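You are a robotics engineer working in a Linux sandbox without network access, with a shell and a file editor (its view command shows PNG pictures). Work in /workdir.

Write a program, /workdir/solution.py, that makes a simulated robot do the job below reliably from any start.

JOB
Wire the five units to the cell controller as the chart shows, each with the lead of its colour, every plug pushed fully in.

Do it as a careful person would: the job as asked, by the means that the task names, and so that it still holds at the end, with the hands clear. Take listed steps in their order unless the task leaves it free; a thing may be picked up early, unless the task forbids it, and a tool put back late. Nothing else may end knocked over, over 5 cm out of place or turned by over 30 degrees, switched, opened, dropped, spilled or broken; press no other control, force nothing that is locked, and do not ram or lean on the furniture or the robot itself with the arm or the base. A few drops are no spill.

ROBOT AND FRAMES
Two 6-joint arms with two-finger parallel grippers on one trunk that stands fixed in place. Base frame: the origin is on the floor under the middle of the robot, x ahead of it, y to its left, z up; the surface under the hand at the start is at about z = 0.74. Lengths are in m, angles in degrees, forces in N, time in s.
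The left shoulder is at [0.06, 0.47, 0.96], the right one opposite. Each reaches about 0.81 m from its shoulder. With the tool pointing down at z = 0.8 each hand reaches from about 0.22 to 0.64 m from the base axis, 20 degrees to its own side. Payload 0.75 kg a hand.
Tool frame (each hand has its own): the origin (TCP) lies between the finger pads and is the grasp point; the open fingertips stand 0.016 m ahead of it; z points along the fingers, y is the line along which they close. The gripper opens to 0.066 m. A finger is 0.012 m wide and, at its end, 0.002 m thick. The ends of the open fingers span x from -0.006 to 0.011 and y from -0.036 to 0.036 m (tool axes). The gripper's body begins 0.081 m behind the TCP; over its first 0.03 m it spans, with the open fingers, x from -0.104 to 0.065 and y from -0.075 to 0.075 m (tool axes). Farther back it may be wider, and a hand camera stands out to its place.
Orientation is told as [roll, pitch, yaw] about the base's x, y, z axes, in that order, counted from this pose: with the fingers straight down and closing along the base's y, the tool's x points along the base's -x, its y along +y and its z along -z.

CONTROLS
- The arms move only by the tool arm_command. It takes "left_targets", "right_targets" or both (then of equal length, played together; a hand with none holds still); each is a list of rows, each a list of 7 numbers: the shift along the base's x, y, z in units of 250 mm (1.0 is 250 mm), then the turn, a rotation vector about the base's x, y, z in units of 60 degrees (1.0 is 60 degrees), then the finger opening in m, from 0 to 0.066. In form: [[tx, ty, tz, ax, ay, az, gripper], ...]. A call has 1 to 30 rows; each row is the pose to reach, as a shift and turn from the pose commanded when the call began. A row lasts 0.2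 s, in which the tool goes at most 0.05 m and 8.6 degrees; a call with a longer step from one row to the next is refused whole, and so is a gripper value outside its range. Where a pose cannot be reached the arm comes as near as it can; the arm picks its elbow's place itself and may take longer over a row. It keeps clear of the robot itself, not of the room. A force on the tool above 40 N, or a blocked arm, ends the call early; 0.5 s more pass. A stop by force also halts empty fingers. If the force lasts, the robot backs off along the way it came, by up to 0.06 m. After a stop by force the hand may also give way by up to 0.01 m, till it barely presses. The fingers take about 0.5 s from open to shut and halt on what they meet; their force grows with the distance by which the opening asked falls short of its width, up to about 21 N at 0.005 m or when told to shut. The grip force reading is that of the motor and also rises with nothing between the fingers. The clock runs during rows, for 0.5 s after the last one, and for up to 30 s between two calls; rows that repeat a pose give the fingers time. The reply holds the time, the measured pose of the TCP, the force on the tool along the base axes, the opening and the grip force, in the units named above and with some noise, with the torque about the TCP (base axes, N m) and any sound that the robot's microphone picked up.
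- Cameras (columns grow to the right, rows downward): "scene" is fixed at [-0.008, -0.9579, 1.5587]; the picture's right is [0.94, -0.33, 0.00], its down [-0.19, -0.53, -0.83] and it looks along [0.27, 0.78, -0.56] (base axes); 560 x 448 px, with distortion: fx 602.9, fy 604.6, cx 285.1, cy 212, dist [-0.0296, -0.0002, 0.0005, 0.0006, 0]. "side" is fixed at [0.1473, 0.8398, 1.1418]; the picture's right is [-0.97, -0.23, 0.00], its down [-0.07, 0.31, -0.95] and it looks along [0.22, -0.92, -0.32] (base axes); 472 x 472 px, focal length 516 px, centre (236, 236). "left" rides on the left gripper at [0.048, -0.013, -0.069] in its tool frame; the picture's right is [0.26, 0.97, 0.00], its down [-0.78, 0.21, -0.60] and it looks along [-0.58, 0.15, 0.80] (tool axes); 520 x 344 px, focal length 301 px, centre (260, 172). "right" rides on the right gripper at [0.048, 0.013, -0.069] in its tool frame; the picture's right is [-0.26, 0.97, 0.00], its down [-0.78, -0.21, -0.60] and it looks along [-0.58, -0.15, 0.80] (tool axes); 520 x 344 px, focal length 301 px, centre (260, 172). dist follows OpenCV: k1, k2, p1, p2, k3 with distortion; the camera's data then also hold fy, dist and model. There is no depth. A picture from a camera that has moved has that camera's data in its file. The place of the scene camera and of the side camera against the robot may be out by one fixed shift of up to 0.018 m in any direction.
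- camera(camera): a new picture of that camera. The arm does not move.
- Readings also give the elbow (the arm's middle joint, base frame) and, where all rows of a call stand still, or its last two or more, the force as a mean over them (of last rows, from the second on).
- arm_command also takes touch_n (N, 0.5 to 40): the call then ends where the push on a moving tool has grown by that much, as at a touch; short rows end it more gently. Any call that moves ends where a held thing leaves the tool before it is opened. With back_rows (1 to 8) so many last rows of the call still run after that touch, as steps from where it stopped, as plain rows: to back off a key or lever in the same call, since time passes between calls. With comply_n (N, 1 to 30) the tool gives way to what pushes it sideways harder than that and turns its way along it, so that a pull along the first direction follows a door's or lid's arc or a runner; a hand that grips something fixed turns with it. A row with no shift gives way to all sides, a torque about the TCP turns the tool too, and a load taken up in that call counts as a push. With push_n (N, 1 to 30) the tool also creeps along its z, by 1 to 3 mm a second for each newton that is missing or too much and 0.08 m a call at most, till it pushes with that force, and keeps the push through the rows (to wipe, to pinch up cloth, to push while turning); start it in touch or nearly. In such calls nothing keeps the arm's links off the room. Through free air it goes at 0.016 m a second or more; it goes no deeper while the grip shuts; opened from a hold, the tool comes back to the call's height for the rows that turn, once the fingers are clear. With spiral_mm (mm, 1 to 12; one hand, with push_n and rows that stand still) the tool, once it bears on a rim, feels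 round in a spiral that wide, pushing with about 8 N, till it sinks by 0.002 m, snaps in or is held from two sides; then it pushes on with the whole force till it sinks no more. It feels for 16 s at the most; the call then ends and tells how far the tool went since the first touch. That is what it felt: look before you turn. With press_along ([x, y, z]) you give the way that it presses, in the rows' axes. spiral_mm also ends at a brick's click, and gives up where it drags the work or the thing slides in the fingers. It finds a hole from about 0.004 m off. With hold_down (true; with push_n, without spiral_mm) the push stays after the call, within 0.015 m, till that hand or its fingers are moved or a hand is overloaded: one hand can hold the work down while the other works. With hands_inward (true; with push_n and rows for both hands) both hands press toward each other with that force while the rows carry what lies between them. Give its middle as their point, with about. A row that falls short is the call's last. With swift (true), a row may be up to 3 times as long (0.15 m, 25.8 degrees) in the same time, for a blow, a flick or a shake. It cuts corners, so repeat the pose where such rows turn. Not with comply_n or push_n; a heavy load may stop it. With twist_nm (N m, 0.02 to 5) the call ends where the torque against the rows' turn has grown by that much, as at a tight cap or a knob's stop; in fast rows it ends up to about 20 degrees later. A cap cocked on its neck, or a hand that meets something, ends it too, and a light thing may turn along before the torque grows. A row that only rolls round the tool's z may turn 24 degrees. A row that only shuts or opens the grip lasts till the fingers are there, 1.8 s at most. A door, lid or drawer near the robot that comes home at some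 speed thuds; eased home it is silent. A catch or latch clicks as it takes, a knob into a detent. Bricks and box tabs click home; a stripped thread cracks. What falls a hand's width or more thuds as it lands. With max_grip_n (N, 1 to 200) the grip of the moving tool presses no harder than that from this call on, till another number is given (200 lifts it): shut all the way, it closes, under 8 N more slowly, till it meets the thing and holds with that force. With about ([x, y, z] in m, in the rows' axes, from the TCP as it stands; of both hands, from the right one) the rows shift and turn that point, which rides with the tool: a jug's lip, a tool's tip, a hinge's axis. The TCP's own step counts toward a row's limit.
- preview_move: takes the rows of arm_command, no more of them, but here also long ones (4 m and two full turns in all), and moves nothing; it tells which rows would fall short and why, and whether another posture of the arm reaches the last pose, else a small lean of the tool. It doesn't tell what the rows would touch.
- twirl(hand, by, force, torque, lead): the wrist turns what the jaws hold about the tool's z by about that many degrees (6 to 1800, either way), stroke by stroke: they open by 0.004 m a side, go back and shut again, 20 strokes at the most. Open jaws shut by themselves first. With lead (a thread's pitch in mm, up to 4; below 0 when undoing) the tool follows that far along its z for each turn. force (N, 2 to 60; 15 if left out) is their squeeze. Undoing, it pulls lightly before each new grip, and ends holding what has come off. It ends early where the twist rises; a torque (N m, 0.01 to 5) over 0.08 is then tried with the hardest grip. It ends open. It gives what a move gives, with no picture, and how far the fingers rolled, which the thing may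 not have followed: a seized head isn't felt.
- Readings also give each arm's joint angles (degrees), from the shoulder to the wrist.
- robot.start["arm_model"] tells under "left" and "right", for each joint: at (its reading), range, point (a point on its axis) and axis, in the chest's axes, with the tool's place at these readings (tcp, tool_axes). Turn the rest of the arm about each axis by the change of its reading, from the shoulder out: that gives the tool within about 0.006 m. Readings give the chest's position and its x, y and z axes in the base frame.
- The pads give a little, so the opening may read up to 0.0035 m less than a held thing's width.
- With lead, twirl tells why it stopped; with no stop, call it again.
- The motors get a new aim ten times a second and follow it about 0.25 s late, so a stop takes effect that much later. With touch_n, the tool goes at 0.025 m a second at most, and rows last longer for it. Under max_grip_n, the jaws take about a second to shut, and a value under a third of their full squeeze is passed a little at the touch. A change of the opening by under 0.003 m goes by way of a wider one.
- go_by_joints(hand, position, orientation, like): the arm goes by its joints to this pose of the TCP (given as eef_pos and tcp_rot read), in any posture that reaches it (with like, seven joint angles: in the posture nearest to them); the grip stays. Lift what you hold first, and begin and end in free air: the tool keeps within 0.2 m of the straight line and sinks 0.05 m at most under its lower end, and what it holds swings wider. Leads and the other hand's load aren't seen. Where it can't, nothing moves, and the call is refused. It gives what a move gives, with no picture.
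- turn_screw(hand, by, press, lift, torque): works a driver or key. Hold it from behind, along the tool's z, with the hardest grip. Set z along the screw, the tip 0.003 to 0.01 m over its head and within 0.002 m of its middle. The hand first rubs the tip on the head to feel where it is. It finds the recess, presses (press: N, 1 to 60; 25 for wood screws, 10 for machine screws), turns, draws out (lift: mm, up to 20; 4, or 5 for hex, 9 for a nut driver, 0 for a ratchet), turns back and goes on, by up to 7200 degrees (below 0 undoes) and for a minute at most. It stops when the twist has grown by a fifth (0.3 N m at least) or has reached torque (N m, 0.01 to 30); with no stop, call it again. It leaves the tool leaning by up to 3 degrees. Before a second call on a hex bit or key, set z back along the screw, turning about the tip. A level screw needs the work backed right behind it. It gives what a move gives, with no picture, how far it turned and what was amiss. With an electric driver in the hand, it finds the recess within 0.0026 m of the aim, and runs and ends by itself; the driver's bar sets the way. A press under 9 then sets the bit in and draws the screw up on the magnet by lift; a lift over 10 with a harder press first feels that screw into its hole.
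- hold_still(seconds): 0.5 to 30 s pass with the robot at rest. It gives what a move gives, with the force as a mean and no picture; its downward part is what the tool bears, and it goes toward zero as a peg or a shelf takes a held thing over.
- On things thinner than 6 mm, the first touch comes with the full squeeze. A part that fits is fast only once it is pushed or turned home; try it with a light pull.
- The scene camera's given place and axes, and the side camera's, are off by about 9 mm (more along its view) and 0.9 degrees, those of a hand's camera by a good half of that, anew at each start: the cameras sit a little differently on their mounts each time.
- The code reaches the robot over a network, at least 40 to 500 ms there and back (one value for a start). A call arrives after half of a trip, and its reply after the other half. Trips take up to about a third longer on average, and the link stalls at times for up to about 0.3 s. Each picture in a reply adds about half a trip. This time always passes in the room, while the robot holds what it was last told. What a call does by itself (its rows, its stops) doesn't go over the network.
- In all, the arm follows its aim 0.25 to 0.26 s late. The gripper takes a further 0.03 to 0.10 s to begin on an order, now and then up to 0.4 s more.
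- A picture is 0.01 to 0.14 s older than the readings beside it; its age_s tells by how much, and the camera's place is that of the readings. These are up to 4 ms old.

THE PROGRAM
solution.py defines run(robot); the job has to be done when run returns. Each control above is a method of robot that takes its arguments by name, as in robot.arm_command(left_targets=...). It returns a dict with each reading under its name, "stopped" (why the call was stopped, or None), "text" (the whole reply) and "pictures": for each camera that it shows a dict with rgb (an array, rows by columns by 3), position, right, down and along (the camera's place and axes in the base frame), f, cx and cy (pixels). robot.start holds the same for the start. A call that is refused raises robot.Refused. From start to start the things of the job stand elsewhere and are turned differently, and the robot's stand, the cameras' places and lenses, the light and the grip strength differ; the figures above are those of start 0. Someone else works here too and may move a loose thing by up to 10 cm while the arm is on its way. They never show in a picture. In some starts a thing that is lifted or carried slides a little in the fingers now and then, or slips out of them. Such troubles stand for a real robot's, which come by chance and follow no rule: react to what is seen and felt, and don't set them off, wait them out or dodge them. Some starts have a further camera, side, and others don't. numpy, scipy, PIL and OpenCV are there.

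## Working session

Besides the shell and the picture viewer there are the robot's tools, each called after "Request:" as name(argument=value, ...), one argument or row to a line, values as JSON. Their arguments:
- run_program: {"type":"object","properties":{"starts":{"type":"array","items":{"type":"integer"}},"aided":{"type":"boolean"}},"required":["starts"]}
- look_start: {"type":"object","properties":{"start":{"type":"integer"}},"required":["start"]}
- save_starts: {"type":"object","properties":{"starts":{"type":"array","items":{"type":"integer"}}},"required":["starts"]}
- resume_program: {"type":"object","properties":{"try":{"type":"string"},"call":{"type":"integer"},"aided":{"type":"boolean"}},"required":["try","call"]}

Start 0 reads:
t: 0.0
left_eef_pos: [0.3013, 0.1867, 1.0906]
left_tcp_rot: [0.6, 0.5, 0.0]
left_force: [0.1, -1.3, 0.6]
left_ft_torque: [0.0, -0.01, 0.02]
left_width: 0.066
left_finger_force: 0.1
left_joint angles: [49.6, 3.3, 0.0, 80.1, 0.1, 97.4, 49.5]
left_elbow: [0.1076, 0.4131, 1.2535]
right_eef_pos: [0.3369, -0.1082, 1.0316]
right_tcp_rot: [-0.5, 0.4, 0.0]
right_force: [0.5, 0.1, 0.1]
right_ft_torque: [-0.02, 0.01, -0.01]
right_width: 0.0658
right_finger_force: 0.1
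right_joint angles: [52.5, 19.9, 0.0, 68.3, 0.0, 92.5, 52.5]
right_elbow: [0.1563, -0.3448, 1.2197]
chest position: [-0.0, 0.0, 0.9598]
chest axes: [[1.0, 0.0, 0.0], [0.0, 1.0, 0.0], [0.0, 0.0, 1.0]]
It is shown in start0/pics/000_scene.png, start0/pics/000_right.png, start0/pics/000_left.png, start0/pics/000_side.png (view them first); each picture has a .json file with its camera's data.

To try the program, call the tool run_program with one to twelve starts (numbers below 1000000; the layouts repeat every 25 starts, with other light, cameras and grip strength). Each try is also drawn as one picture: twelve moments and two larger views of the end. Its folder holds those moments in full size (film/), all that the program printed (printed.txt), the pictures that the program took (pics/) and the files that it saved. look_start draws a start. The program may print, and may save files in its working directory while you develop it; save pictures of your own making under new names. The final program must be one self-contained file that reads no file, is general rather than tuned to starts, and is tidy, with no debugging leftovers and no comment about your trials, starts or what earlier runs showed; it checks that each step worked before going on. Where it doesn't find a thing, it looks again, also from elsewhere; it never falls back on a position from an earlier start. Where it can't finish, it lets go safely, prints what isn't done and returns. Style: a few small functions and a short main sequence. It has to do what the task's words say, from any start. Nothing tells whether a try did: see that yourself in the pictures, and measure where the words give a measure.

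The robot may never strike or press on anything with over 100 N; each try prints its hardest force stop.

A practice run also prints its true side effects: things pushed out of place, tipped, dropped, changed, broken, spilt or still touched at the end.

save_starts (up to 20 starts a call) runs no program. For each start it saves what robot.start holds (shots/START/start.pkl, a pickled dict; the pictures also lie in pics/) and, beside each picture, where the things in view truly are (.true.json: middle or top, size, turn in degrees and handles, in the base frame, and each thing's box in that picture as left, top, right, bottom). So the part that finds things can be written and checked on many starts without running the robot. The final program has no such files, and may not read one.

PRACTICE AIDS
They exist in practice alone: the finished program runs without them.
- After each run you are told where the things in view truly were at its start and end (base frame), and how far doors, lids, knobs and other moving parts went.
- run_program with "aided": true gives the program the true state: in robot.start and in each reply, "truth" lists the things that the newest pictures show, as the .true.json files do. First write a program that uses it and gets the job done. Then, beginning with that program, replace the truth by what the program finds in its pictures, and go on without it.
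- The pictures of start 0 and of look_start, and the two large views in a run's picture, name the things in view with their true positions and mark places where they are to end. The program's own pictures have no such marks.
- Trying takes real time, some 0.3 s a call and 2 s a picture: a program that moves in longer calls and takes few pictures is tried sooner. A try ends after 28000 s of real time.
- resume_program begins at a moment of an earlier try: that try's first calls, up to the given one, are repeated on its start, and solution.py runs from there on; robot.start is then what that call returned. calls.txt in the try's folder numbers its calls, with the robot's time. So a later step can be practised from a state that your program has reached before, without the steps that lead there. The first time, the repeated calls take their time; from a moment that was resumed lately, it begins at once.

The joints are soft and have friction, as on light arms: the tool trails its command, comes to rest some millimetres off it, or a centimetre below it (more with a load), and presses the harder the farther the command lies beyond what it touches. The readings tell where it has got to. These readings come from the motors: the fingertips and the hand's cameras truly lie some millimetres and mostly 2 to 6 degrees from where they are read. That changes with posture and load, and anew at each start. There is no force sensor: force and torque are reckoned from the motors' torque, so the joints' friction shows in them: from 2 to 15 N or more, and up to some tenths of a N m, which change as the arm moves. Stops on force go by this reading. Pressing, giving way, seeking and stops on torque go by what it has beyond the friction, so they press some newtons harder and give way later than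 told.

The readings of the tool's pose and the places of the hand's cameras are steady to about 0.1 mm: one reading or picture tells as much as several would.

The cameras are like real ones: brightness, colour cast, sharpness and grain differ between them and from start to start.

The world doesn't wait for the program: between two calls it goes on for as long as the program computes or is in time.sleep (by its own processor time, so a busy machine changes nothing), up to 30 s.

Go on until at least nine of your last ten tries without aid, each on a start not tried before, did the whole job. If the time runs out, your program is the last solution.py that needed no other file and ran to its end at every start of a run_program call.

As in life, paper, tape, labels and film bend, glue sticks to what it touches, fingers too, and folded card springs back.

```bash
cd /workdir; ls -laR . | head -60; nproc; free -g; python3 -c "import sys, numpy, scipy, cv2, PIL; print(sys.version, numpy.__version__, scipy.__version__, cv2.__version__, PIL.__version__)"; pip list 2>/dev/null
```

```text
.:
total 16
drwxr-xr-x  4 agent agent 4096 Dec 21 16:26 .
drwxr-xr-x 22 root  root  4096 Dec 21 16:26 ..
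drwxr-xr-x  2 agent agent 4096 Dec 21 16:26 pics
drwxr-xr-x  3 agent agent 4096 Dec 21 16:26 start0

./pics:
total 8
drwxr-xr-x 2 agent agent 4096 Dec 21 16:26 .
drwxr-xr-x 4 agent agent 4096 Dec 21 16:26 ..

./start0:
total 12
drwxr-xr-x 3 agent agent 4096 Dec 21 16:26 .
drwxr-xr-x 4 agent agent 4096 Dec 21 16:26 ..
drwxr-xr-x 2 agent agent 4096 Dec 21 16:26 pics

./start0/pics:
total 1124
drwxr-xr-x 2 agent agent   4096 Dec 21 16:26 .
drwxr-xr-x 3 agent agent   4096 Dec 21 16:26 ..
-rw-r--r-- 1 agent agent    198 Jan  1  1970 000_left.json
-rw-r--r-- 1 agent agent 239427 Jan  1  1970 000_left.png
-rw-r--r-- 1 agent agent    199 Jan  1  1970 000_right.json
-rw-r--r-- 1 agent agent 224444 Jan  1  1970 000_right.png
-rw-r--r-- 1 agent agent    278 Jan  1  1970 000_scene.json
-rw-r--r-- 1 agent agent 330780 Jan  1  1970 000_scene.png
-rw-r--r-- 1 agent agent    196 Jan  1  1970 000_side.json
-rw-r--r-- 1 agent agent 327191 Jan  1  1970 000_side.png
2
               total        used        free      shared  buff/cache   available
Mem:               3           0           3           0           0           3
Swap:              0           0           0
3.13.15 (main, Aug  5 2026, 12:25:43) [GCC 15.3.0] 2.3.5 1.16.1 4.12.0 12.3.0
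```

View /workdir/start0/pics/000_scene.png

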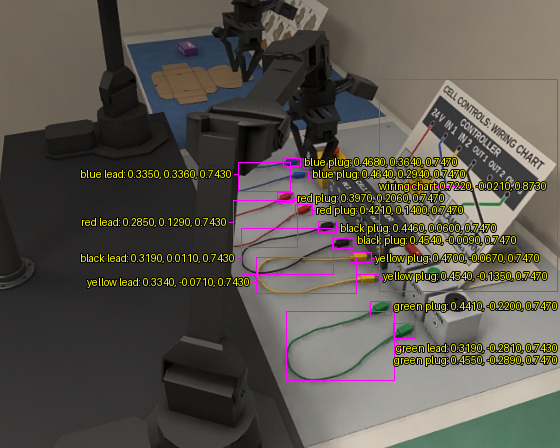

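View /workdir/start0/pics/000_right.png

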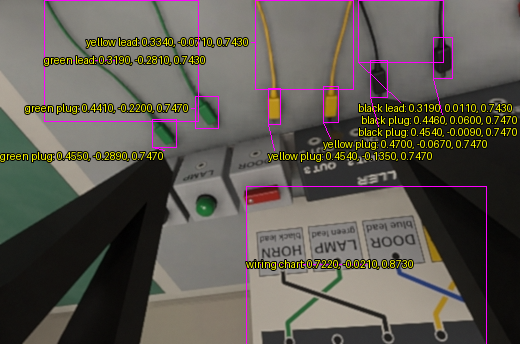

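View /workdir/start0/pics/000_left.png

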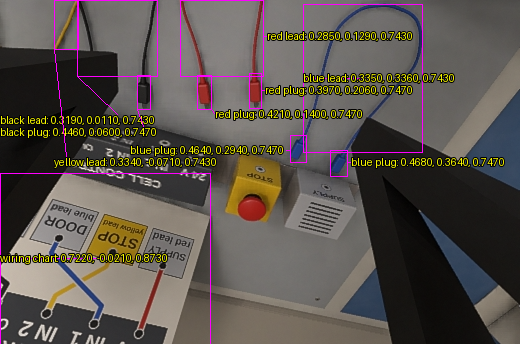

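View /workdir/start0/pics/000_side.png

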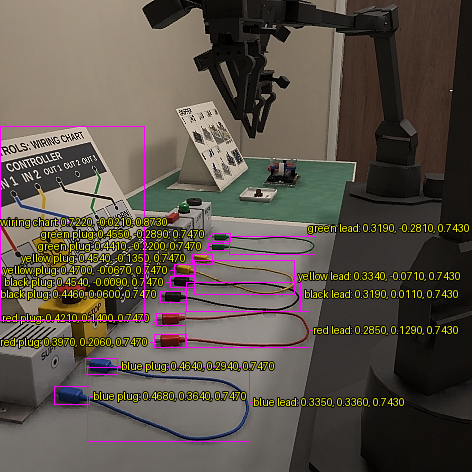

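Request:
save_starts(
  starts=[0,1,2,3,4,5,6,7,8,9,10,11],
)

```text
shots/0: start.pkl, pics/000_scene.true.json, pics/000_right.true.json, pics/000_left.true.json, pics/000_side.true.json
shots/1: start.pkl, pics/000_scene.true.json, pics/000_right.true.json, pics/000_left.true.json, pics/000_side.true.json
shots/2: start.pkl, pics/000_scene.true.json, pics/000_right.true.json, pics/000_left.true.json, pics/000_side.true.json
shots/3: start.pkl, pics/000_scene.true.json, pics/000_right.true.json, pics/000_left.true.json, pics/000_side.true.json
shots/4: start.pkl, pics/000_scene.true.json, pics/000_right.true.json, pics/000_left.true.json, pics/000_side.true.json
shots/5: start.pkl, pics/000_scene.true.json, pics/000_right.true.json, pics/000_left.true.json, pics/000_side.true.json
shots/6: start.pkl, pics/000_scene.true.json, pics/000_right.true.json, pics/000_left.true.json, pics/000_side.true.json
shots/7: start.pkl, pics/000_scene.true.json, pics/000_right.true.json, pics/000_left.true.json, pics/000_side.true.json
shots/8: start.pkl, pics/000_scene.true.json, pics/000_right.true.json, pics/000_left.true.json, pics/000_side.true.json
shots/9: start.pkl, pics/000_scene.true.json, pics/000_right.true.json, pics/000_left.true.json, pics/000_side.true.json
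shots/10: start.pkl, pics/000_scene.true.json, pics/000_right.true.json, pics/000_left.true.json, pics/000_side.true.json
shots/11: start.pkl, pics/000_scene.true.json, pics/000_right.true.json, pics/000_left.true.json, pics/000_side.true.json
```

```bash
cd /workdir; cat start0/pics/*.json; ls -R shots | head -40
```

```text
{"position": [0.2539, 0.1729, 1.1606], "right": [-0.2578, 0.9661, 0.0125], "down": [0.7806, 0.2007, 0.5918], "along": [0.5693, 0.1624, -0.8059], "f": 301.2, "cx": 260.0, "cy": 172.0, "age_s": 0.015}{"position": [0.2896, -0.0951, 1.1016], "right": [0.2541, 0.9672, -0.0101], "down": [0.7809, -0.199, 0.592], "along": [0.5705, -0.1583, -0.8058], "f": 301.2, "cx": 260.0, "cy": 172.0, "age_s": 0.047}{"position": [-0.008, -0.9579, 1.5587], "right": [0.9441, -0.3298, 0.0], "down": [-0.1861, -0.5327, -0.8256], "along": [0.2723, 0.7794, -0.5643], "f": 602.9, "cx": 285.1, "cy": 212.0, "fy": 604.6, "dist": [-0.0296, -0.0002, 0.0005, 0.0006, 0], "model": "radial", "age_s": 0.076}{"position": [0.1473, 0.8398, 1.1418], "right": [-0.9726, -0.2323, 0.0], "down": [-0.0747, 0.3127, -0.9469], "along": [0.22, -0.921, -0.3215], "f": 516.3, "cx": 236.0, "cy": 236.0, "age_s": 0.097}shots:
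0
1
10
11
2
3
4
5
6
7
8
9

shots/0:
pics
start.pkl

shots/0/pics:
000_left.json
000_left.png
000_left.true.json
000_right.json
000_right.png
000_right.true.json
000_scene.json
000_scene.png
000_scene.true.json
000_side.json
000_side.png
000_side.true.json

shots/1:
pics
start.pkl

shots/1/pics:
000_left.json
000_left.png
000_left.true.json
```

Request:
save_starts(
  starts=[12,13,14,15,16,17,18,19,20,21,22,23,24],
)

```text
shots/12: start.pkl, pics/000_scene.true.json, pics/000_right.true.json, pics/000_left.true.json, pics/000_side.true.json
shots/13: start.pkl, pics/000_scene.true.json, pics/000_right.true.json, pics/000_left.true.json, pics/000_side.true.json
shots/14: start.pkl, pics/000_scene.true.json, pics/000_right.true.json, pics/000_left.true.json, pics/000_side.true.json
shots/15: start.pkl, pics/000_scene.true.json, pics/000_right.true.json, pics/000_left.true.json, pics/000_side.true.json
shots/16: start.pkl, pics/000_scene.true.json, pics/000_right.true.json, pics/000_left.true.json, pics/000_side.true.json
shots/17: start.pkl, pics/000_scene.true.json, pics/000_right.true.json, pics/000_left.true.json, pics/000_side.true.json
shots/18: start.pkl, pics/000_scene.true.json, pics/000_right.true.json, pics/000_left.true.json, pics/000_side.true.json
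shots/19: start.pkl, pics/000_scene.true.json, pics/000_right.true.json, pics/000_left.true.json, pics/000_side.true.json
shots/20: start.pkl, pics/000_scene.true.json, pics/000_right.true.json, pics/000_left.true.json, pics/000_side.true.json
shots/21: start.pkl, pics/000_scene.true.json, pics/000_right.true.json, pics/000_left.true.json, pics/000_side.true.json
shots/22: start.pkl, pics/000_scene.true.json, pics/000_right.true.json, pics/000_left.true.json, pics/000_side.true.json
shots/23: start.pkl, pics/000_scene.true.json, pics/000_right.true.json, pics/000_left.true.json, pics/000_side.true.json
shots/24: start.pkl, pics/000_scene.true.json, pics/000_right.true.json, pics/000_left.true.json, pics/000_side.true.json
```

```bash
cd /workdir; cat shots/0/pics/000_scene.true.json; echo; cat shots/0/pics/000_right.true.json; echo; python3 -c "
import pickle
d=pickle.load(open('shots/0/start.pkl','rb'))
for k,v in d.items():
    if k=='pictures':
        for c,p in v.items():
            print(c,{a:(b if a!='rgb' else b.shape) for a,b in p.items()})
    else: print(k,repr(v))
"
```

```text
{"time_s": 0.0, "things": [{"name": "blue lead", "centre": [0.335, 0.336, 0.743], "corners": [[0.263, 0.3, 0.742], [0.443, 0.295, 0.747], [0.446, 0.365, 0.747], [0.263, 0.378, 0.742]], "top_z": 0.747, "box": [238, 162, 290, 191]}, {"name": "blue plug", "centre": [0.468, 0.364, 0.747], "size": [0.015, 0.015, 0.048], "yaw": -93.0, "tilt": 90, "foot_top_z": [0.74, 0.755], "box": [283, 158, 300, 166]}, {"name": "blue plug", "centre": [0.464, 0.294, 0.747], "size": [0.015, 0.015, 0.048], "yaw": -93.0, "tilt": 90, "foot_top_z": [0.74, 0.755], "box": [290, 171, 308, 179]}, {"name": "red lead", "centre": [0.285, 0.129, 0.743], "corners": [[0.204, 0.144, 0.742], [0.227, 0.065, 0.742], [0.4,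 0.133, 0.747], [0.376, 0.199, 0.747]], "top_z": 0.747, "box": [233, 200, 297, 247]}, {"name": "red plug", "centre": [0.397, 0.206, 0.747], "size": [0.015, 0.015, 0.048], "yaw": -70.0, "tilt": 90, "foot_top_z": [0.74, 0.755], "box": [277, 192, 293, 202]}, {"name": "red plug", "centre": [0.421, 0.14, 0.747], "size": [0.015, 0.015, 0.048], "yaw": -70.0, "tilt": 90, "foot_top_z": [0.74, 0.755], "box": [295, 204, 312, 215]}, {"name": "black lead", "centre": [0.319, 0.011, 0.743], "corners": [[0.246, 0.04, 0.742], [0.247, -0.035, 0.742], [0.432, -0.009, 0.747], [0.424, 0.057, 0.747]], "top_z": 0.747, "box": [241, 228, 333, 274]}, {"name": "black plug", "centre": [0.446, 0.06, 0.747], "size": [0.015, 0.015, 0.048], "yaw": -83.0, "tilt": 90, "foot_top_z": [0.74, 0.755], "box": [318, 221, 336, 232]}, {"name": "black plug", "centre": [0.454, -0.009, 0.747], "size": [0.015, 0.015, 0.048], "yaw": -88.0, "tilt": 90, "foot_top_z": [0.74, 0.755], "box": [332, 238, 353, 248]}, {"name": "yellow lead", "centre": [0.334, -0.071, 0.743], "corners": [[0.255, -0.09, 0.743], [0.433, -0.13, 0.747], [0.448, -0.063, 0.747], [0.282, -0.009, 0.744]], "top_z": 0.747, "box": [256, 257, 356, 293]}, {"name": "yellow plug", "centre": [0.47, -0.067, 0.747], "size": [0.015, 0.015, 0.048], "yaw": -102.0, "tilt": 90, "foot_top_z": [0.74, 0.755], "box": [349, 252, 371, 262]}, {"name": "yellow plug", "centre": [0.454, -0.135, 0.747], "size": [0.015, 0.015, 0.048], "yaw": -103.0, "tilt": 90, "foot_top_z": [0.74, 0.755], "box": [356, 274, 379, 283]}, {"name": "green lead", "centre": [0.319, -0.281, 0.743], "corners": [[0.243, -0.255, 0.742], [0.251, -0.33, 0.742], [0.434, -0.293, 0.747], [0.42, -0.225, 0.747]], "top_z": 0.747, "box": [286, 311, 394, 380]}, {"name": "green plug", "centre": [0.441, -0.22, 0.747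], "size": [0.015, 0.015, 0.048], "yaw": -79.0, "tilt": 90, "foot_top_z": [0.74, 0.755], "box": [370, 301, 391, 315]}, {"name": "green plug", "centre": [0.455, -0.289, 0.747], "size": [0.015, 0.015, 0.048], "yaw": -79.0, "tilt": 90, "foot_top_z": [0.74, 0.755], "box": [393, 323, 415, 338]}, {"name": "wiring chart", "centre": [0.722, -0.021, 0.873], "size": [0.42, 0.193, 0.265], "yaw": -94.0, "tilt": 0, "foot_top_z": [0.74, 1.005], "box": [379, 79, 557, 291]}]}
{"time_s": 0.0, "things": [{"name": "blue lead", "centre": [0.335, 0.336, 0.743], "corners": [[0.263, 0.3, 0.742], [0.443, 0.295, 0.747], [0.446, 0.365, 0.747], [0.263, 0.378, 0.742]], "top_z": 0.747}, {"name": "blue plug", "centre": [0.468, 0.364, 0.747], "size": [0.015, 0.015, 0.048], "yaw": -93.0, "tilt": 90, "foot_top_z": [0.74, 0.755]}, {"name": "blue plug", "centre": [0.464, 0.294, 0.747], "size": [0.015, 0.015, 0.048], "yaw": -93.0, "tilt": 90, "foot_top_z": [0.74, 0.755]}, {"name": "red lead", "centre": [0.285, 0.129, 0.743], "corners": [[0.204, 0.144, 0.742], [0.227, 0.065, 0.742], [0.4, 0.133, 0.747], [0.376, 0.199, 0.747]], "top_z": 0.747}, {"name": "red plug", "centre": [0.397, 0.206, 0.747], "size": [0.015, 0.015, 0.048], "yaw": -70.0, "tilt": 90, "foot_top_z": [0.74, 0.755]}, {"name": "red plug", "centre": [0.421, 0.14, 0.747], "size": [0.015, 0.015, 0.048], "yaw": -70.0, "tilt": 90, "foot_top_z": [0.74, 0.755]}, {"name": "black lead", "centre": [0.319, 0.011, 0.743], "corners": [[0.246, 0.04, 0.742], [0.247, -0.035, 0.742], [0.432, -0.009, 0.747], [0.424, 0.057, 0.747]], "top_z": 0.747, "box": [358, 0, 443, 62]}, {"name": "black plug", "centre": [0.446, 0.06, 0.747], "size": [0.015, 0.015, 0.048], "yaw": -83.0, "tilt": 90, "foot_top_z": [0.74, 0.755], "box": [433, 37, 452, 78]}, {"name": "black plug",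 "centre": [0.454, -0.009, 0.747], "size": [0.015, 0.015, 0.048], "yaw": -88.0, "tilt": 90, "foot_top_z": [0.74, 0.755], "box": [370, 60, 387, 97]}, {"name": "yellow lead", "centre": [0.334, -0.071, 0.743], "corners": [[0.255, -0.09, 0.743], [0.433, -0.13, 0.747], [0.448, -0.063, 0.747], [0.282, -0.009, 0.744]], "top_z": 0.747, "box": [255, 0, 353, 89]}, {"name": "yellow plug", "centre": [0.47, -0.067, 0.747], "size": [0.015, 0.015, 0.048], "yaw": -102.0, "tilt": 90, "foot_top_z": [0.74, 0.755], "box": [323, 86, 338, 122]}, {"name": "yellow plug", "centre": [0.454, -0.135, 0.747], "size": [0.015, 0.015, 0.048], "yaw": -103.0, "tilt": 90, "foot_top_z": [0.74, 0.755], "box": [268, 88, 280, 124]}, {"name": "green lead", "centre": [0.319, -0.281, 0.743], "corners": [[0.243, -0.255, 0.742], [0.251, -0.33, 0.742], [0.434, -0.293, 0.747], [0.42, -0.225, 0.747]], "top_z": 0.747, "box": [44, 0, 198, 121]}, {"name": "green plug", "centre": [0.441, -0.22, 0.747], "size": [0.015, 0.015, 0.048], "yaw": -79.0, "tilt": 90, "foot_top_z": [0.74, 0.755], "box": [195, 96, 218, 128]}, {"name": "green plug", "centre": [0.455, -0.289, 0.747], "size": [0.015, 0.015, 0.048], "yaw": -79.0, "tilt": 90, "foot_top_z": [0.74, 0.755], "box": [152, 119, 176, 147]}, {"name": "wiring chart", "centre": [0.722, -0.021, 0.873], "size": [0.42, 0.193, 0.265], "yaw": -94.0, "tilt": 0, "foot_top_z": [0.74, 1.005], "box": [246, 186, 486, 344]}]}
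stopped None
text 't: 0.0\nleft_eef_pos: [0.3013, 0.1867, 1.0906]\nleft_tcp_rot: [0.6, 0.5, 0.0]\nleft_force: [0.1, -1.3, 0.6]\nleft_ft_torque: [0.0, -0.01, 0.02]\nleft_width: 0.066\nleft_finger_force: 0.1\nleft_joint angles: [49.6, 3.3, 0.0, 80.1, 0.1, 97.4, 49.5]\nleft_elbow: [0.1076, 0.4131, 1.2535]\nright_eef_pos: [0.3369, -0.1082, 1.0316]\nright_tcp_rot: [-0.5, 0.4, 0.0]\nright_force: [0.5, 0.1, 0.1]\nright_ft_torque: [-0.02, 0.01, -0.01]\nright_width: 0.0658\nright_finger_force: 0.1\nright_joint angles: [52.5, 19.9, 0.0, 68.3, 0.0, 92.5, 52.5]\nright_elbow: [0.1563, -0.3448, 1.2197]\nchest position: [-0.0, 0.0, 0.9598]\nchest axes: [[1.0, 0.0, 0.0], [0.0, 1.0, 0.0], [0.0, 0.0, 1.0]]'
t 0.0
left_eef_pos [0.3013, 0.1867, 1.0906]
left_tcp_rot [0.6, 0.5, 0.0]
left_force [0.1, -1.3, 0.6]
left_ft_torque [0.0, -0.01, 0.02]
left_width 0.066
left_finger_force 0.1
left_joint angles [49.6, 3.3, 0.0, 80.1, 0.1, 97.4, 49.5]
left_elbow [0.1076, 0.4131, 1.2535]
right_eef_pos [0.3369, -0.1082, 1.0316]
right_tcp_rot [-0.5, 0.4, 0.0]
right_force [0.5, 0.1, 0.1]
right_ft_torque [-0.02, 0.01, -0.01]
right_width 0.0658
right_finger_force 0.1
right_joint angles [52.5, 19.9, 0.0, 68.3, 0.0, 92.5, 52.5]
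right_elbow [0.1563, -0.3448, 1.2197]
chest position [-0.0, 0.0, 0.9598]
chest axes [[1.0, 0.0, 0.0], [0.0, 1.0, 0.0], [0.0, 0.0, 1.0]]
scene {'position': array([-0.008 , -0.9579,  1.5587]), 'right': array([ 0.9441, -0.3298,  0.    ]), 'down': array([-0.1861, -0.5327, -0.8256]), 'along': array([ 0.2723,  0.7794, -0.5643]), 'f': 602.9, 'cx': 285.1, 'cy': 212.0, 'fy': 604.6, 'dist': array([-0.0296, -0.0002,  0.0005,  0.0006,  0.    ]), 'model': 'radial', 'age_s': 0.076, 'rgb': (448, 560, 3)}
right {'position': array([ 0.2896, -0.0951,  1.1016]), 'right': array([ 0.2541,  0.9672, -0.0101]), 'down': array([ 0.7809, -0.199 ,  0.592 ]), 'along': array([ 0.5705, -0.1583, -0.8058]), 'f': 301.2, 'cx': 260.0, 'cy': 172.0, 'age_s': 0.047, 'rgb': (344, 520, 3)}
left {'position': array([0.2539, 0.1729, 1.1606]), 'right': array([-0.2578,  0.9661,  0.0125]), 'down': array([0.7806, 0.2007, 0.5918]), 'along': array([ 0.5693,  0.1624, -0.8059]), 'f': 301.2, 'cx': 260.0, 'cy': 172.0, 'age_s': 0.015, 'rgb': (344, 520, 3)}
side {'position': array([0.1473, 0.8398, 1.1418]), 'right': array([-0.9726, -0.2323,  0.    ]), 'down': array([-0.0747,  0.3127, -0.9469]), 'along': array([ 0.22  , -0.921 , -0.3215]), 'f': 516.3, 'cx': 236.0, 'cy': 236.0, 'age_s': 0.097, 'rgb': (472, 472, 3)}
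arm_model {'left': {'at': [49.56, 3.31, 0.0, 80.1, 0.06, 97.36, 49.53], 'range': [[-175.0, 175.0], [-104.0, 70.0], [0.0, 0.0], [2.0, 178.0], [-175.0, 175.0], [-105.0, 126.0], [-175.0, 175.0]], 'point': [[0.06, 0.47, -0.048], [0.06, 0.47, 0.0], [0.06, 0.47, 0.0], [0.1098, 0.4116, 0.2961], [0.2387, 0.2604, 0.319], [0.3031, 0.1848, 0.3305], [0.3021, 0.1858, 0.2257]], 'axis': [[0.0, 0.0, -1.0], [0.7611, 0.6487, 0.0], [0.0, 0.0, 0.0], [0.7611, 0.6487, 0.0], [-0.6444, 0.756, -0.1147], [0.7611, 0.6486, -0.001], [0.0094, -0.0096, 0.9999]], 'slides': [False, False, False, False, False, False, False], 'tcp': [0.3013, 0.1867, 0.1307], 'tool_axes': [[-1.0, -0.0002, 0.0086], [-0.0002, 1.0, 0.0096], [-0.0086, 0.0096, -0.9999]]}, 'right': {'at': [52.54, 19.89, 0.0, 68.29, 0.04, 92.52, 52.49], 'range': [[-175.0, 175.0], [-104.0, 70.0], [0.0, 0.0], [2.0, 178.0], [-175.0, 175.0], [-105.0, 126.0], [-175.0, 175.0]], 'point': [[0.06, -0.47, -0.0481], [0.06, -0.47, 0.0], [0.06, -0.47, 0.0], [0.1562, -0.3445, 0.2618], [0.2777, -0.1859, 0.2682], [0.3385, -0.1065, 0.2714], [0.3377, -0.1075, 0.1666]], 'axis': [[0.0, 0.0, 1.0], [-0.7937, 0.6083, 0.0], [0.0, 0.0, 0.0], [-0.7937, 0.6083, 0.0], [0.608, 0.7933, 0.0318], [-0.7937, 0.6082, 0.0007], [-0.008, -0.0093, -0.9999]], 'slides': [False, False, False, False, False, False, False], 'tcp': [0.337, -0.1084, 0.0716], 'tool_axes': [[-1.0, -0.0001, 0.0072], [-0.0001, 1.0, -0.0093], [-0.0072, -0.0093, -0.9999]]}}
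```

```bash
cd /workdir; mkdir -p tools view; cat > tools/sheet.py <<'E'
import pickle,sys,cv2,numpy as np
def load(s): return pickle.load(open(f'/workdir/shots/{s}/start.pkl','rb'))
if __name__=='__main__':
    for s in range(25):
        d=load(s); print(s,list(d['pictures']),d['left_eef_pos'],d['right_eef_pos'],[ (c,p['rgb'].shape[:2],round(p['f']),np.round(p['position'],2).tolist()) for c,p in d['pictures'].items() if c in('scene','side','left')], d['chest position'])
    d=load(0)
    ims=[cv2.resize(d['pictures'][c]['rgb'],None,fx=2,fy=2,interpolation=cv2.INTER_CUBIC) for c in ['scene','side','left','right']]
    W=1120+1040;H=944+688
    out=np.zeros((H,W,3),np.uint8)
    for im,(x,y) in zip(ims,[(0,0),(1120,0),(0,944),(1120,944)]): out[y:y+im.shape[0],x:x+im.shape[1]]=im
    cv2.imwrite('view/a.png',out[...,::-1])
E
python3 tools/sheet.py
```

```text
0 ['scene', 'right', 'left', 'side'] [0.3013, 0.1867, 1.0906] [0.3369, -0.1082, 1.0316] [('scene', (448, 560), 603, [-0.01, -0.96, 1.56]), ('left', (344, 520), 301, [0.25, 0.17, 1.16]), ('side', (472, 472), 516, [0.15, 0.84, 1.14])] [-0.0, 0.0, 0.9598]
1 ['scene', 'right', 'left', 'side'] [0.3813, 0.1711, 0.9849] [0.3424, -0.0915, 1.0124] [('scene', (448, 560), 603, [0.01, -1.32, 1.72]), ('left', (344, 520), 301, [0.33, 0.16, 1.06]), ('side', (472, 472), 476, [0.08, -0.75, 1.11])] [-0.0001, -0.0001, 0.96]
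2 ['scene', 'right', 'left', 'side'] [0.2725, 0.1001, 1.0611] [0.2707, -0.1035, 1.0786] [('scene', (448, 560), 493, [0.07, -0.73, 1.39]), ('left', (344, 520), 301, [0.23, 0.09, 1.13]), ('side', (472, 472), 621, [-0.01, 1.03, 1.37])] [-0.0002, 0.0, 0.9601]
3 ['scene', 'right', 'left', 'side'] [0.2824, 0.0663, 1.0577] [0.3295, -0.2585, 1.1046] [('scene', (448, 560), 462, [0.12, -0.77, 1.33]), ('left', (344, 520), 301, [0.23, 0.05, 1.13]), ('side', (472, 472), 600, [0.09, 0.69, 1.1])] [-0.0001, -0.0001, 0.9601]
4 ['scene', 'right', 'left', 'side'] [0.3248, 0.142, 1.0546] [0.3289, -0.1316, 1.0456] [('scene', (448, 560), 503, [0.32, 0.69, 1.42]), ('left', (344, 520), 301, [0.28, 0.13, 1.12]), ('side', (472, 472), 515, [0.14, -0.83, 1.2])] [-0.0002, -0.0001, 0.9602]
5 ['scene', 'right', 'left', 'side'] [0.339, 0.1035, 1.0354] [0.3273, -0.2605, 1.1138] [('scene', (448, 560), 547, [0.18, -0.75, 1.43]), ('left', (344, 520), 301, [0.29, 0.09, 1.11]), ('side', (472, 472), 479, [0.16, 0.18, 1.74])] [0.0002, 0.0001, 0.96]
6 ['scene', 'right', 'left', 'side'] [0.3068, 0.1772, 1.0661] [0.352, -0.0365, 0.9831] [('scene', (448, 560), 475, [0.18, 0.76, 1.35]), ('left', (344, 520), 301, [0.26, 0.16, 1.14]), ('side', (472, 472), 475, [0.21, -0.71, 1.14])] [-0.0001, -0.0001, 0.9601]
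7 ['scene', 'right', 'left', 'side'] [0.3242, 0.142, 1.0072] [0.3242, -0.1434, 1.0381] [('scene', (448, 560), 466, [0.16, -0.65, 1.48]), ('left', (344, 520), 301, [0.28, 0.13, 1.08]), ('side', (472, 472), 423, [0.28, 0.77, 1.2])] [-0.0, 0.0001, 0.9599]
8 ['scene', 'right', 'left', 'side'] [0.3201, 0.1516, 1.022] [0.3379, -0.1048, 0.9844] [('scene', (448, 560), 557, [0.21, -0.78, 1.11]), ('left', (344, 520), 301, [0.27, 0.14, 1.09]), ('side', (472, 472), 648, [0.06, -1.5, 1.26])] [0.0001, 0.0, 0.9601]
9 ['scene', 'right', 'left', 'side'] [0.412, 0.26, 1.0312] [0.3458, -0.0748, 0.9834] [('scene', (448, 560), 483, [-0.2, -0.43, 1.39]), ('left', (344, 520), 301, [0.36, 0.25, 1.1]), ('side', (472, 472), 479, [0.05, 0.86, 1.18])] [-0.0001, 0.0, 0.96]
10 ['scene', 'right', 'left', 'side'] [0.3315, 0.1254, 1.0077] [0.4266, -0.2646, 1.0301] [('scene', (448, 560), 478, [0.39, 0.71, 1.41]), ('left', (344, 520), 301, [0.28, 0.11, 1.08]), ('side', (472, 472), 648, [0.01, -1.5, 1.49])] [-0.0, -0.0001, 0.96]
11 ['scene', 'right', 'left', 'side'] [0.3516, 0.0389, 1.0056] [0.3273, -0.342, 1.0713] [('scene', (448, 560), 523, [0.18, -0.8, 1.38]), ('left', (344, 520), 301, [0.3, 0.03, 1.08]), ('side', (472, 472), 648, [0.13, -1.59, 1.48])] [0.0001, 0.0001, 0.9598]
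12 ['scene', 'right', 'left', 'side'] [0.3153, 0.1607, 1.0453] [0.2797, -0.0762, 1.0697] [('scene', (448, 560), 475, [0.2, 0.75, 1.41]), ('left', (344, 520), 301, [0.27, 0.15, 1.12]), ('side', (472, 472), 648, [0.09, -1.11, 1.27])] [0.0001, -0.0001, 0.96]
13 ['scene', 'right', 'left', 'side'] [0.3272, 0.1361, 1.0331] [0.3339, -0.1183, 1.0431] [('scene', (448, 560), 603, [0.12, 0.87, 1.75]), ('left', (344, 520), 301, [0.28, 0.12, 1.1]), ('side', (472, 472), 516, [0.14, -0.78, 1.19])] [0.0, 0.0001, 0.9601]
14 ['scene', 'right', 'left', 'side'] [0.3514, 0.0456, 1.0124] [0.3469, -0.2346, 1.037] [('scene', (448, 560), 560, [0.21, -0.91, 1.06]), ('left', (344, 520), 301, [0.3, 0.03, 1.08]), ('side', (472, 472), 622, [0.05, -0.42, 2.05])] [-0.0, 0.0002, 0.96]
15 ['scene', 'right', 'left', 'side'] [0.3516, 0.0391, 0.9832] [0.3206, -0.2692, 1.0977] [('scene', (448, 560), 603, [0.17, -1.03, 1.68]), ('left', (344, 520), 301, [0.3, 0.02, 1.05]), ('side', (472, 472), 440, [-0.3, 0.27, 1.26])] [-0.0, -0.0, 0.9599]
16 ['scene', 'right', 'left', 'side'] [0.3317, 0.1265, 1.0544] [0.3723, -0.1906, 0.9845] [('scene', (448, 560), 521, [0.2, 0.7, 1.38]), ('left', (344, 520), 301, [0.29, 0.11, 1.12]), ('side', (472, 472), 535, [0.24, -0.86, 1.18])] [0.0, -0.0, 0.96]
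17 ['scene', 'right', 'left', 'side'] [0.3599, 0.2141, 1.0369] [0.2876, -0.0378, 1.0662] [('scene', (448, 560), 543, [0.18, -0.63, 1.35]), ('left', (344, 520), 301, [0.31, 0.2, 1.11]), ('side', (472, 472), 522, [0.25, 0.92, 1.16])] [0.0, 0.0001, 0.9598]
18 ['scene', 'right', 'left', 'side'] [0.3265, 0.136, 1.05] [0.3378, -0.1057, 1.0357] [('scene', (448, 560), 467, [0.27, -0.68, 1.52]), ('left', (344, 520), 301, [0.28, 0.12, 1.12]), ('side', (472, 472), 433, [0.05, 0.81, 1.2])] [0.0001, -0.0, 0.9601]
19 ['scene', 'right', 'left', 'side'] [0.3407, 0.0957, 1.032] [0.3223, -0.1476, 1.0401] [('scene', (448, 560), 474, [0.3, -0.75, 1.36]), ('left', (344, 520), 301, [0.29, 0.08, 1.1]), ('side', (472, 472), 648, [-0.09, -1.46, 1.44])] [-0.0, 0.0001, 0.9599]
20 ['scene', 'right', 'left', 'side'] [0.3423, 0.0903, 0.9841] [0.3763, -0.1828, 1.0178] [('scene', (448, 560), 544, [0.3, 0.56, 1.57]), ('left', (344, 520), 301, [0.29, 0.08, 1.05]), ('side', (472, 472), 648, [0.09, -0.81, 1.19])] [0.0, -0.0001, 0.9599]
21 ['scene', 'right', 'left', 'side'] [0.2614, 0.1271, 1.0775] [0.3265, -0.1376, 1.0151] [('scene', (448, 560), 516, [0.12, -0.65, 1.5]), ('left', (344, 520), 301, [0.21, 0.11, 1.15]), ('side', (472, 472), 412, [0.3, 0.81, 1.12])] [-0.0001, 0.0, 0.96]
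22 ['scene', 'right', 'left', 'side'] [0.2809, 0.0742, 1.0695] [0.2919, -0.2006, 1.1066] [('scene', (448, 560), 486, [0.17, -0.77, 1.4]), ('left', (344, 520), 301, [0.23, 0.06, 1.14]), ('side', (472, 472), 648, [-0.08, -1.5, 1.54])] [0.0003, -0.0, 0.96]
23 ['scene', 'right', 'left', 'side'] [0.331, 0.1269, 1.0289] [0.3674, -0.2003, 1.0277] [('scene', (448, 560), 565, [0.33, -0.85, 1.15]), ('left', (344, 520), 301, [0.28, 0.11, 1.1]), ('side', (472, 472), 508, [0.21, 0.04, 1.76])] [-0.0002, -0.0001, 0.96]
24 ['scene', 'right', 'left', 'side'] [0.3155, 0.1613, 1.1001] [0.3345, -0.1151, 1.0499] [('scene', (448, 560), 603, [0.19, 0.96, 1.67]), ('left', (344, 520), 301, [0.27, 0.15, 1.17]), ('side', (472, 472), 648, [0.12, -0.77, 1.18])] [0.0002, -0.0001, 0.9599]
```

View /workdir/view/a.png

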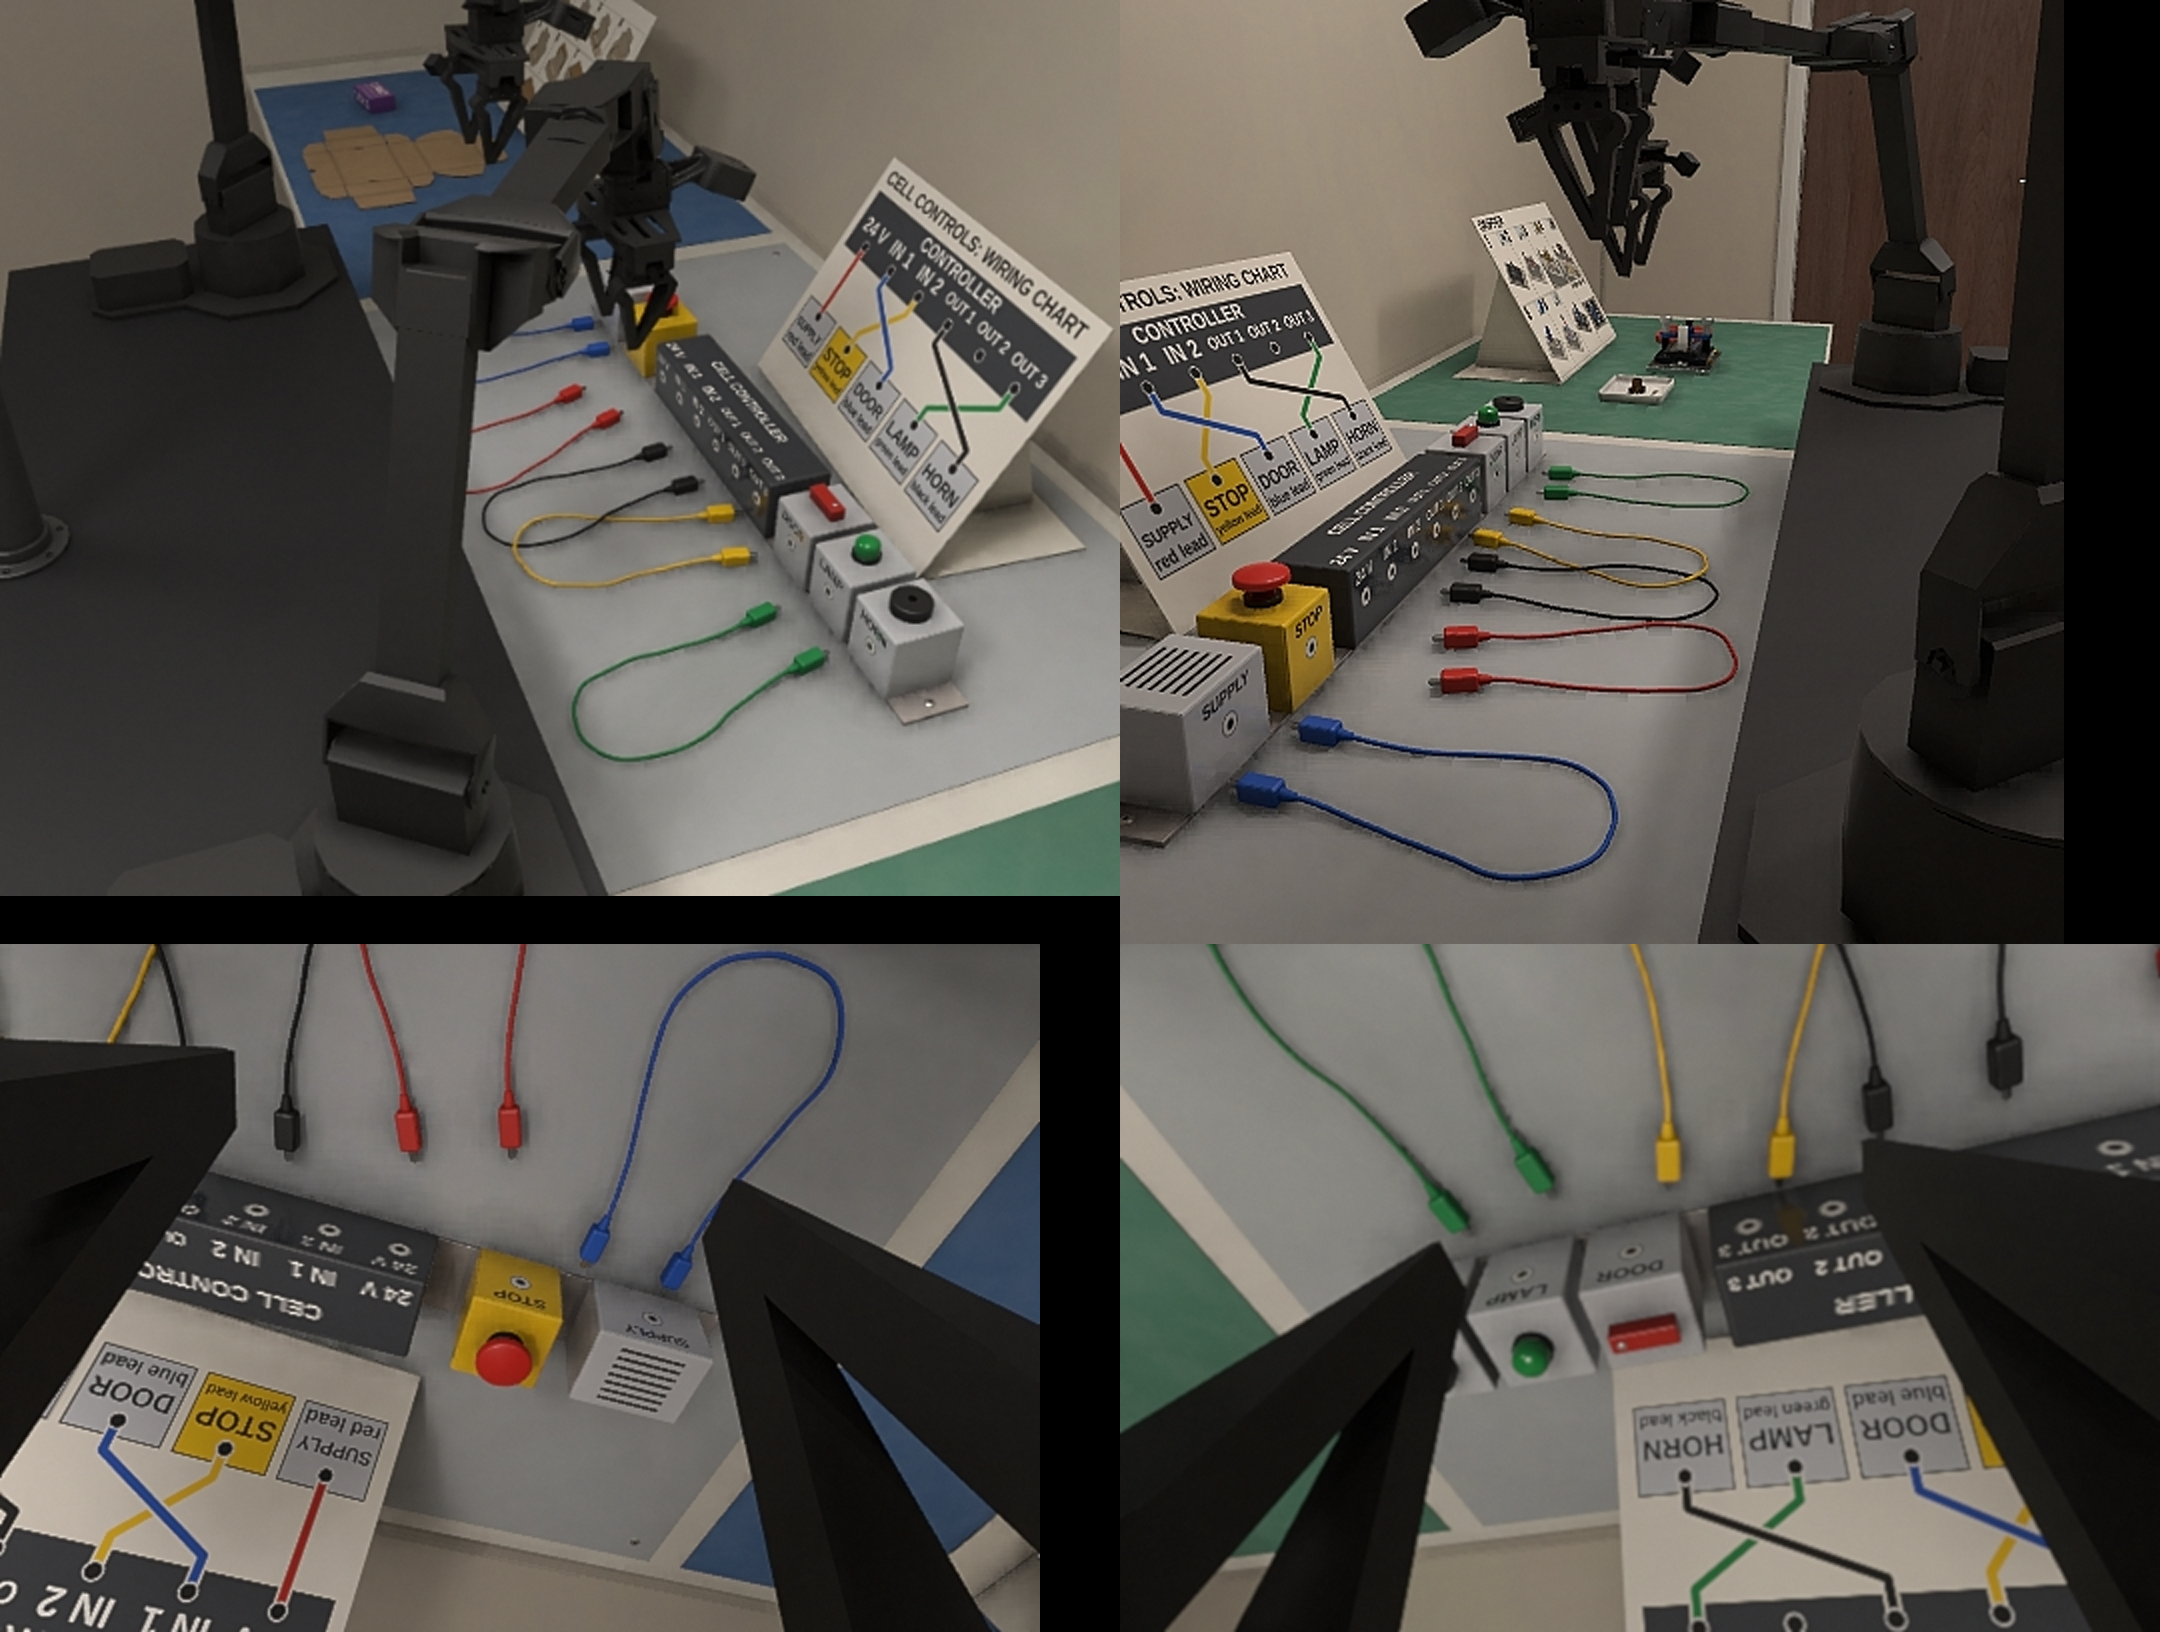

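```bash
cd /workdir; cat > tools/s2.py <<'E'
import sys; sys.path.insert(0,'tools')
from sheet import *
for k in range(3):
    ims=[load(s)['pictures']['scene']['rgb'] for s in range(1+k*8,9+k*8)]
    ims.append(np.zeros_like(ims[0]))
    out=np.vstack([np.hstack(ims[i*3:i*3+3]) for i in range(3)])
    cv2.imwrite(f'view/s{k}.png',out[...,::-1])
E
python3 tools/s2.py
```

```text
(no output)
```

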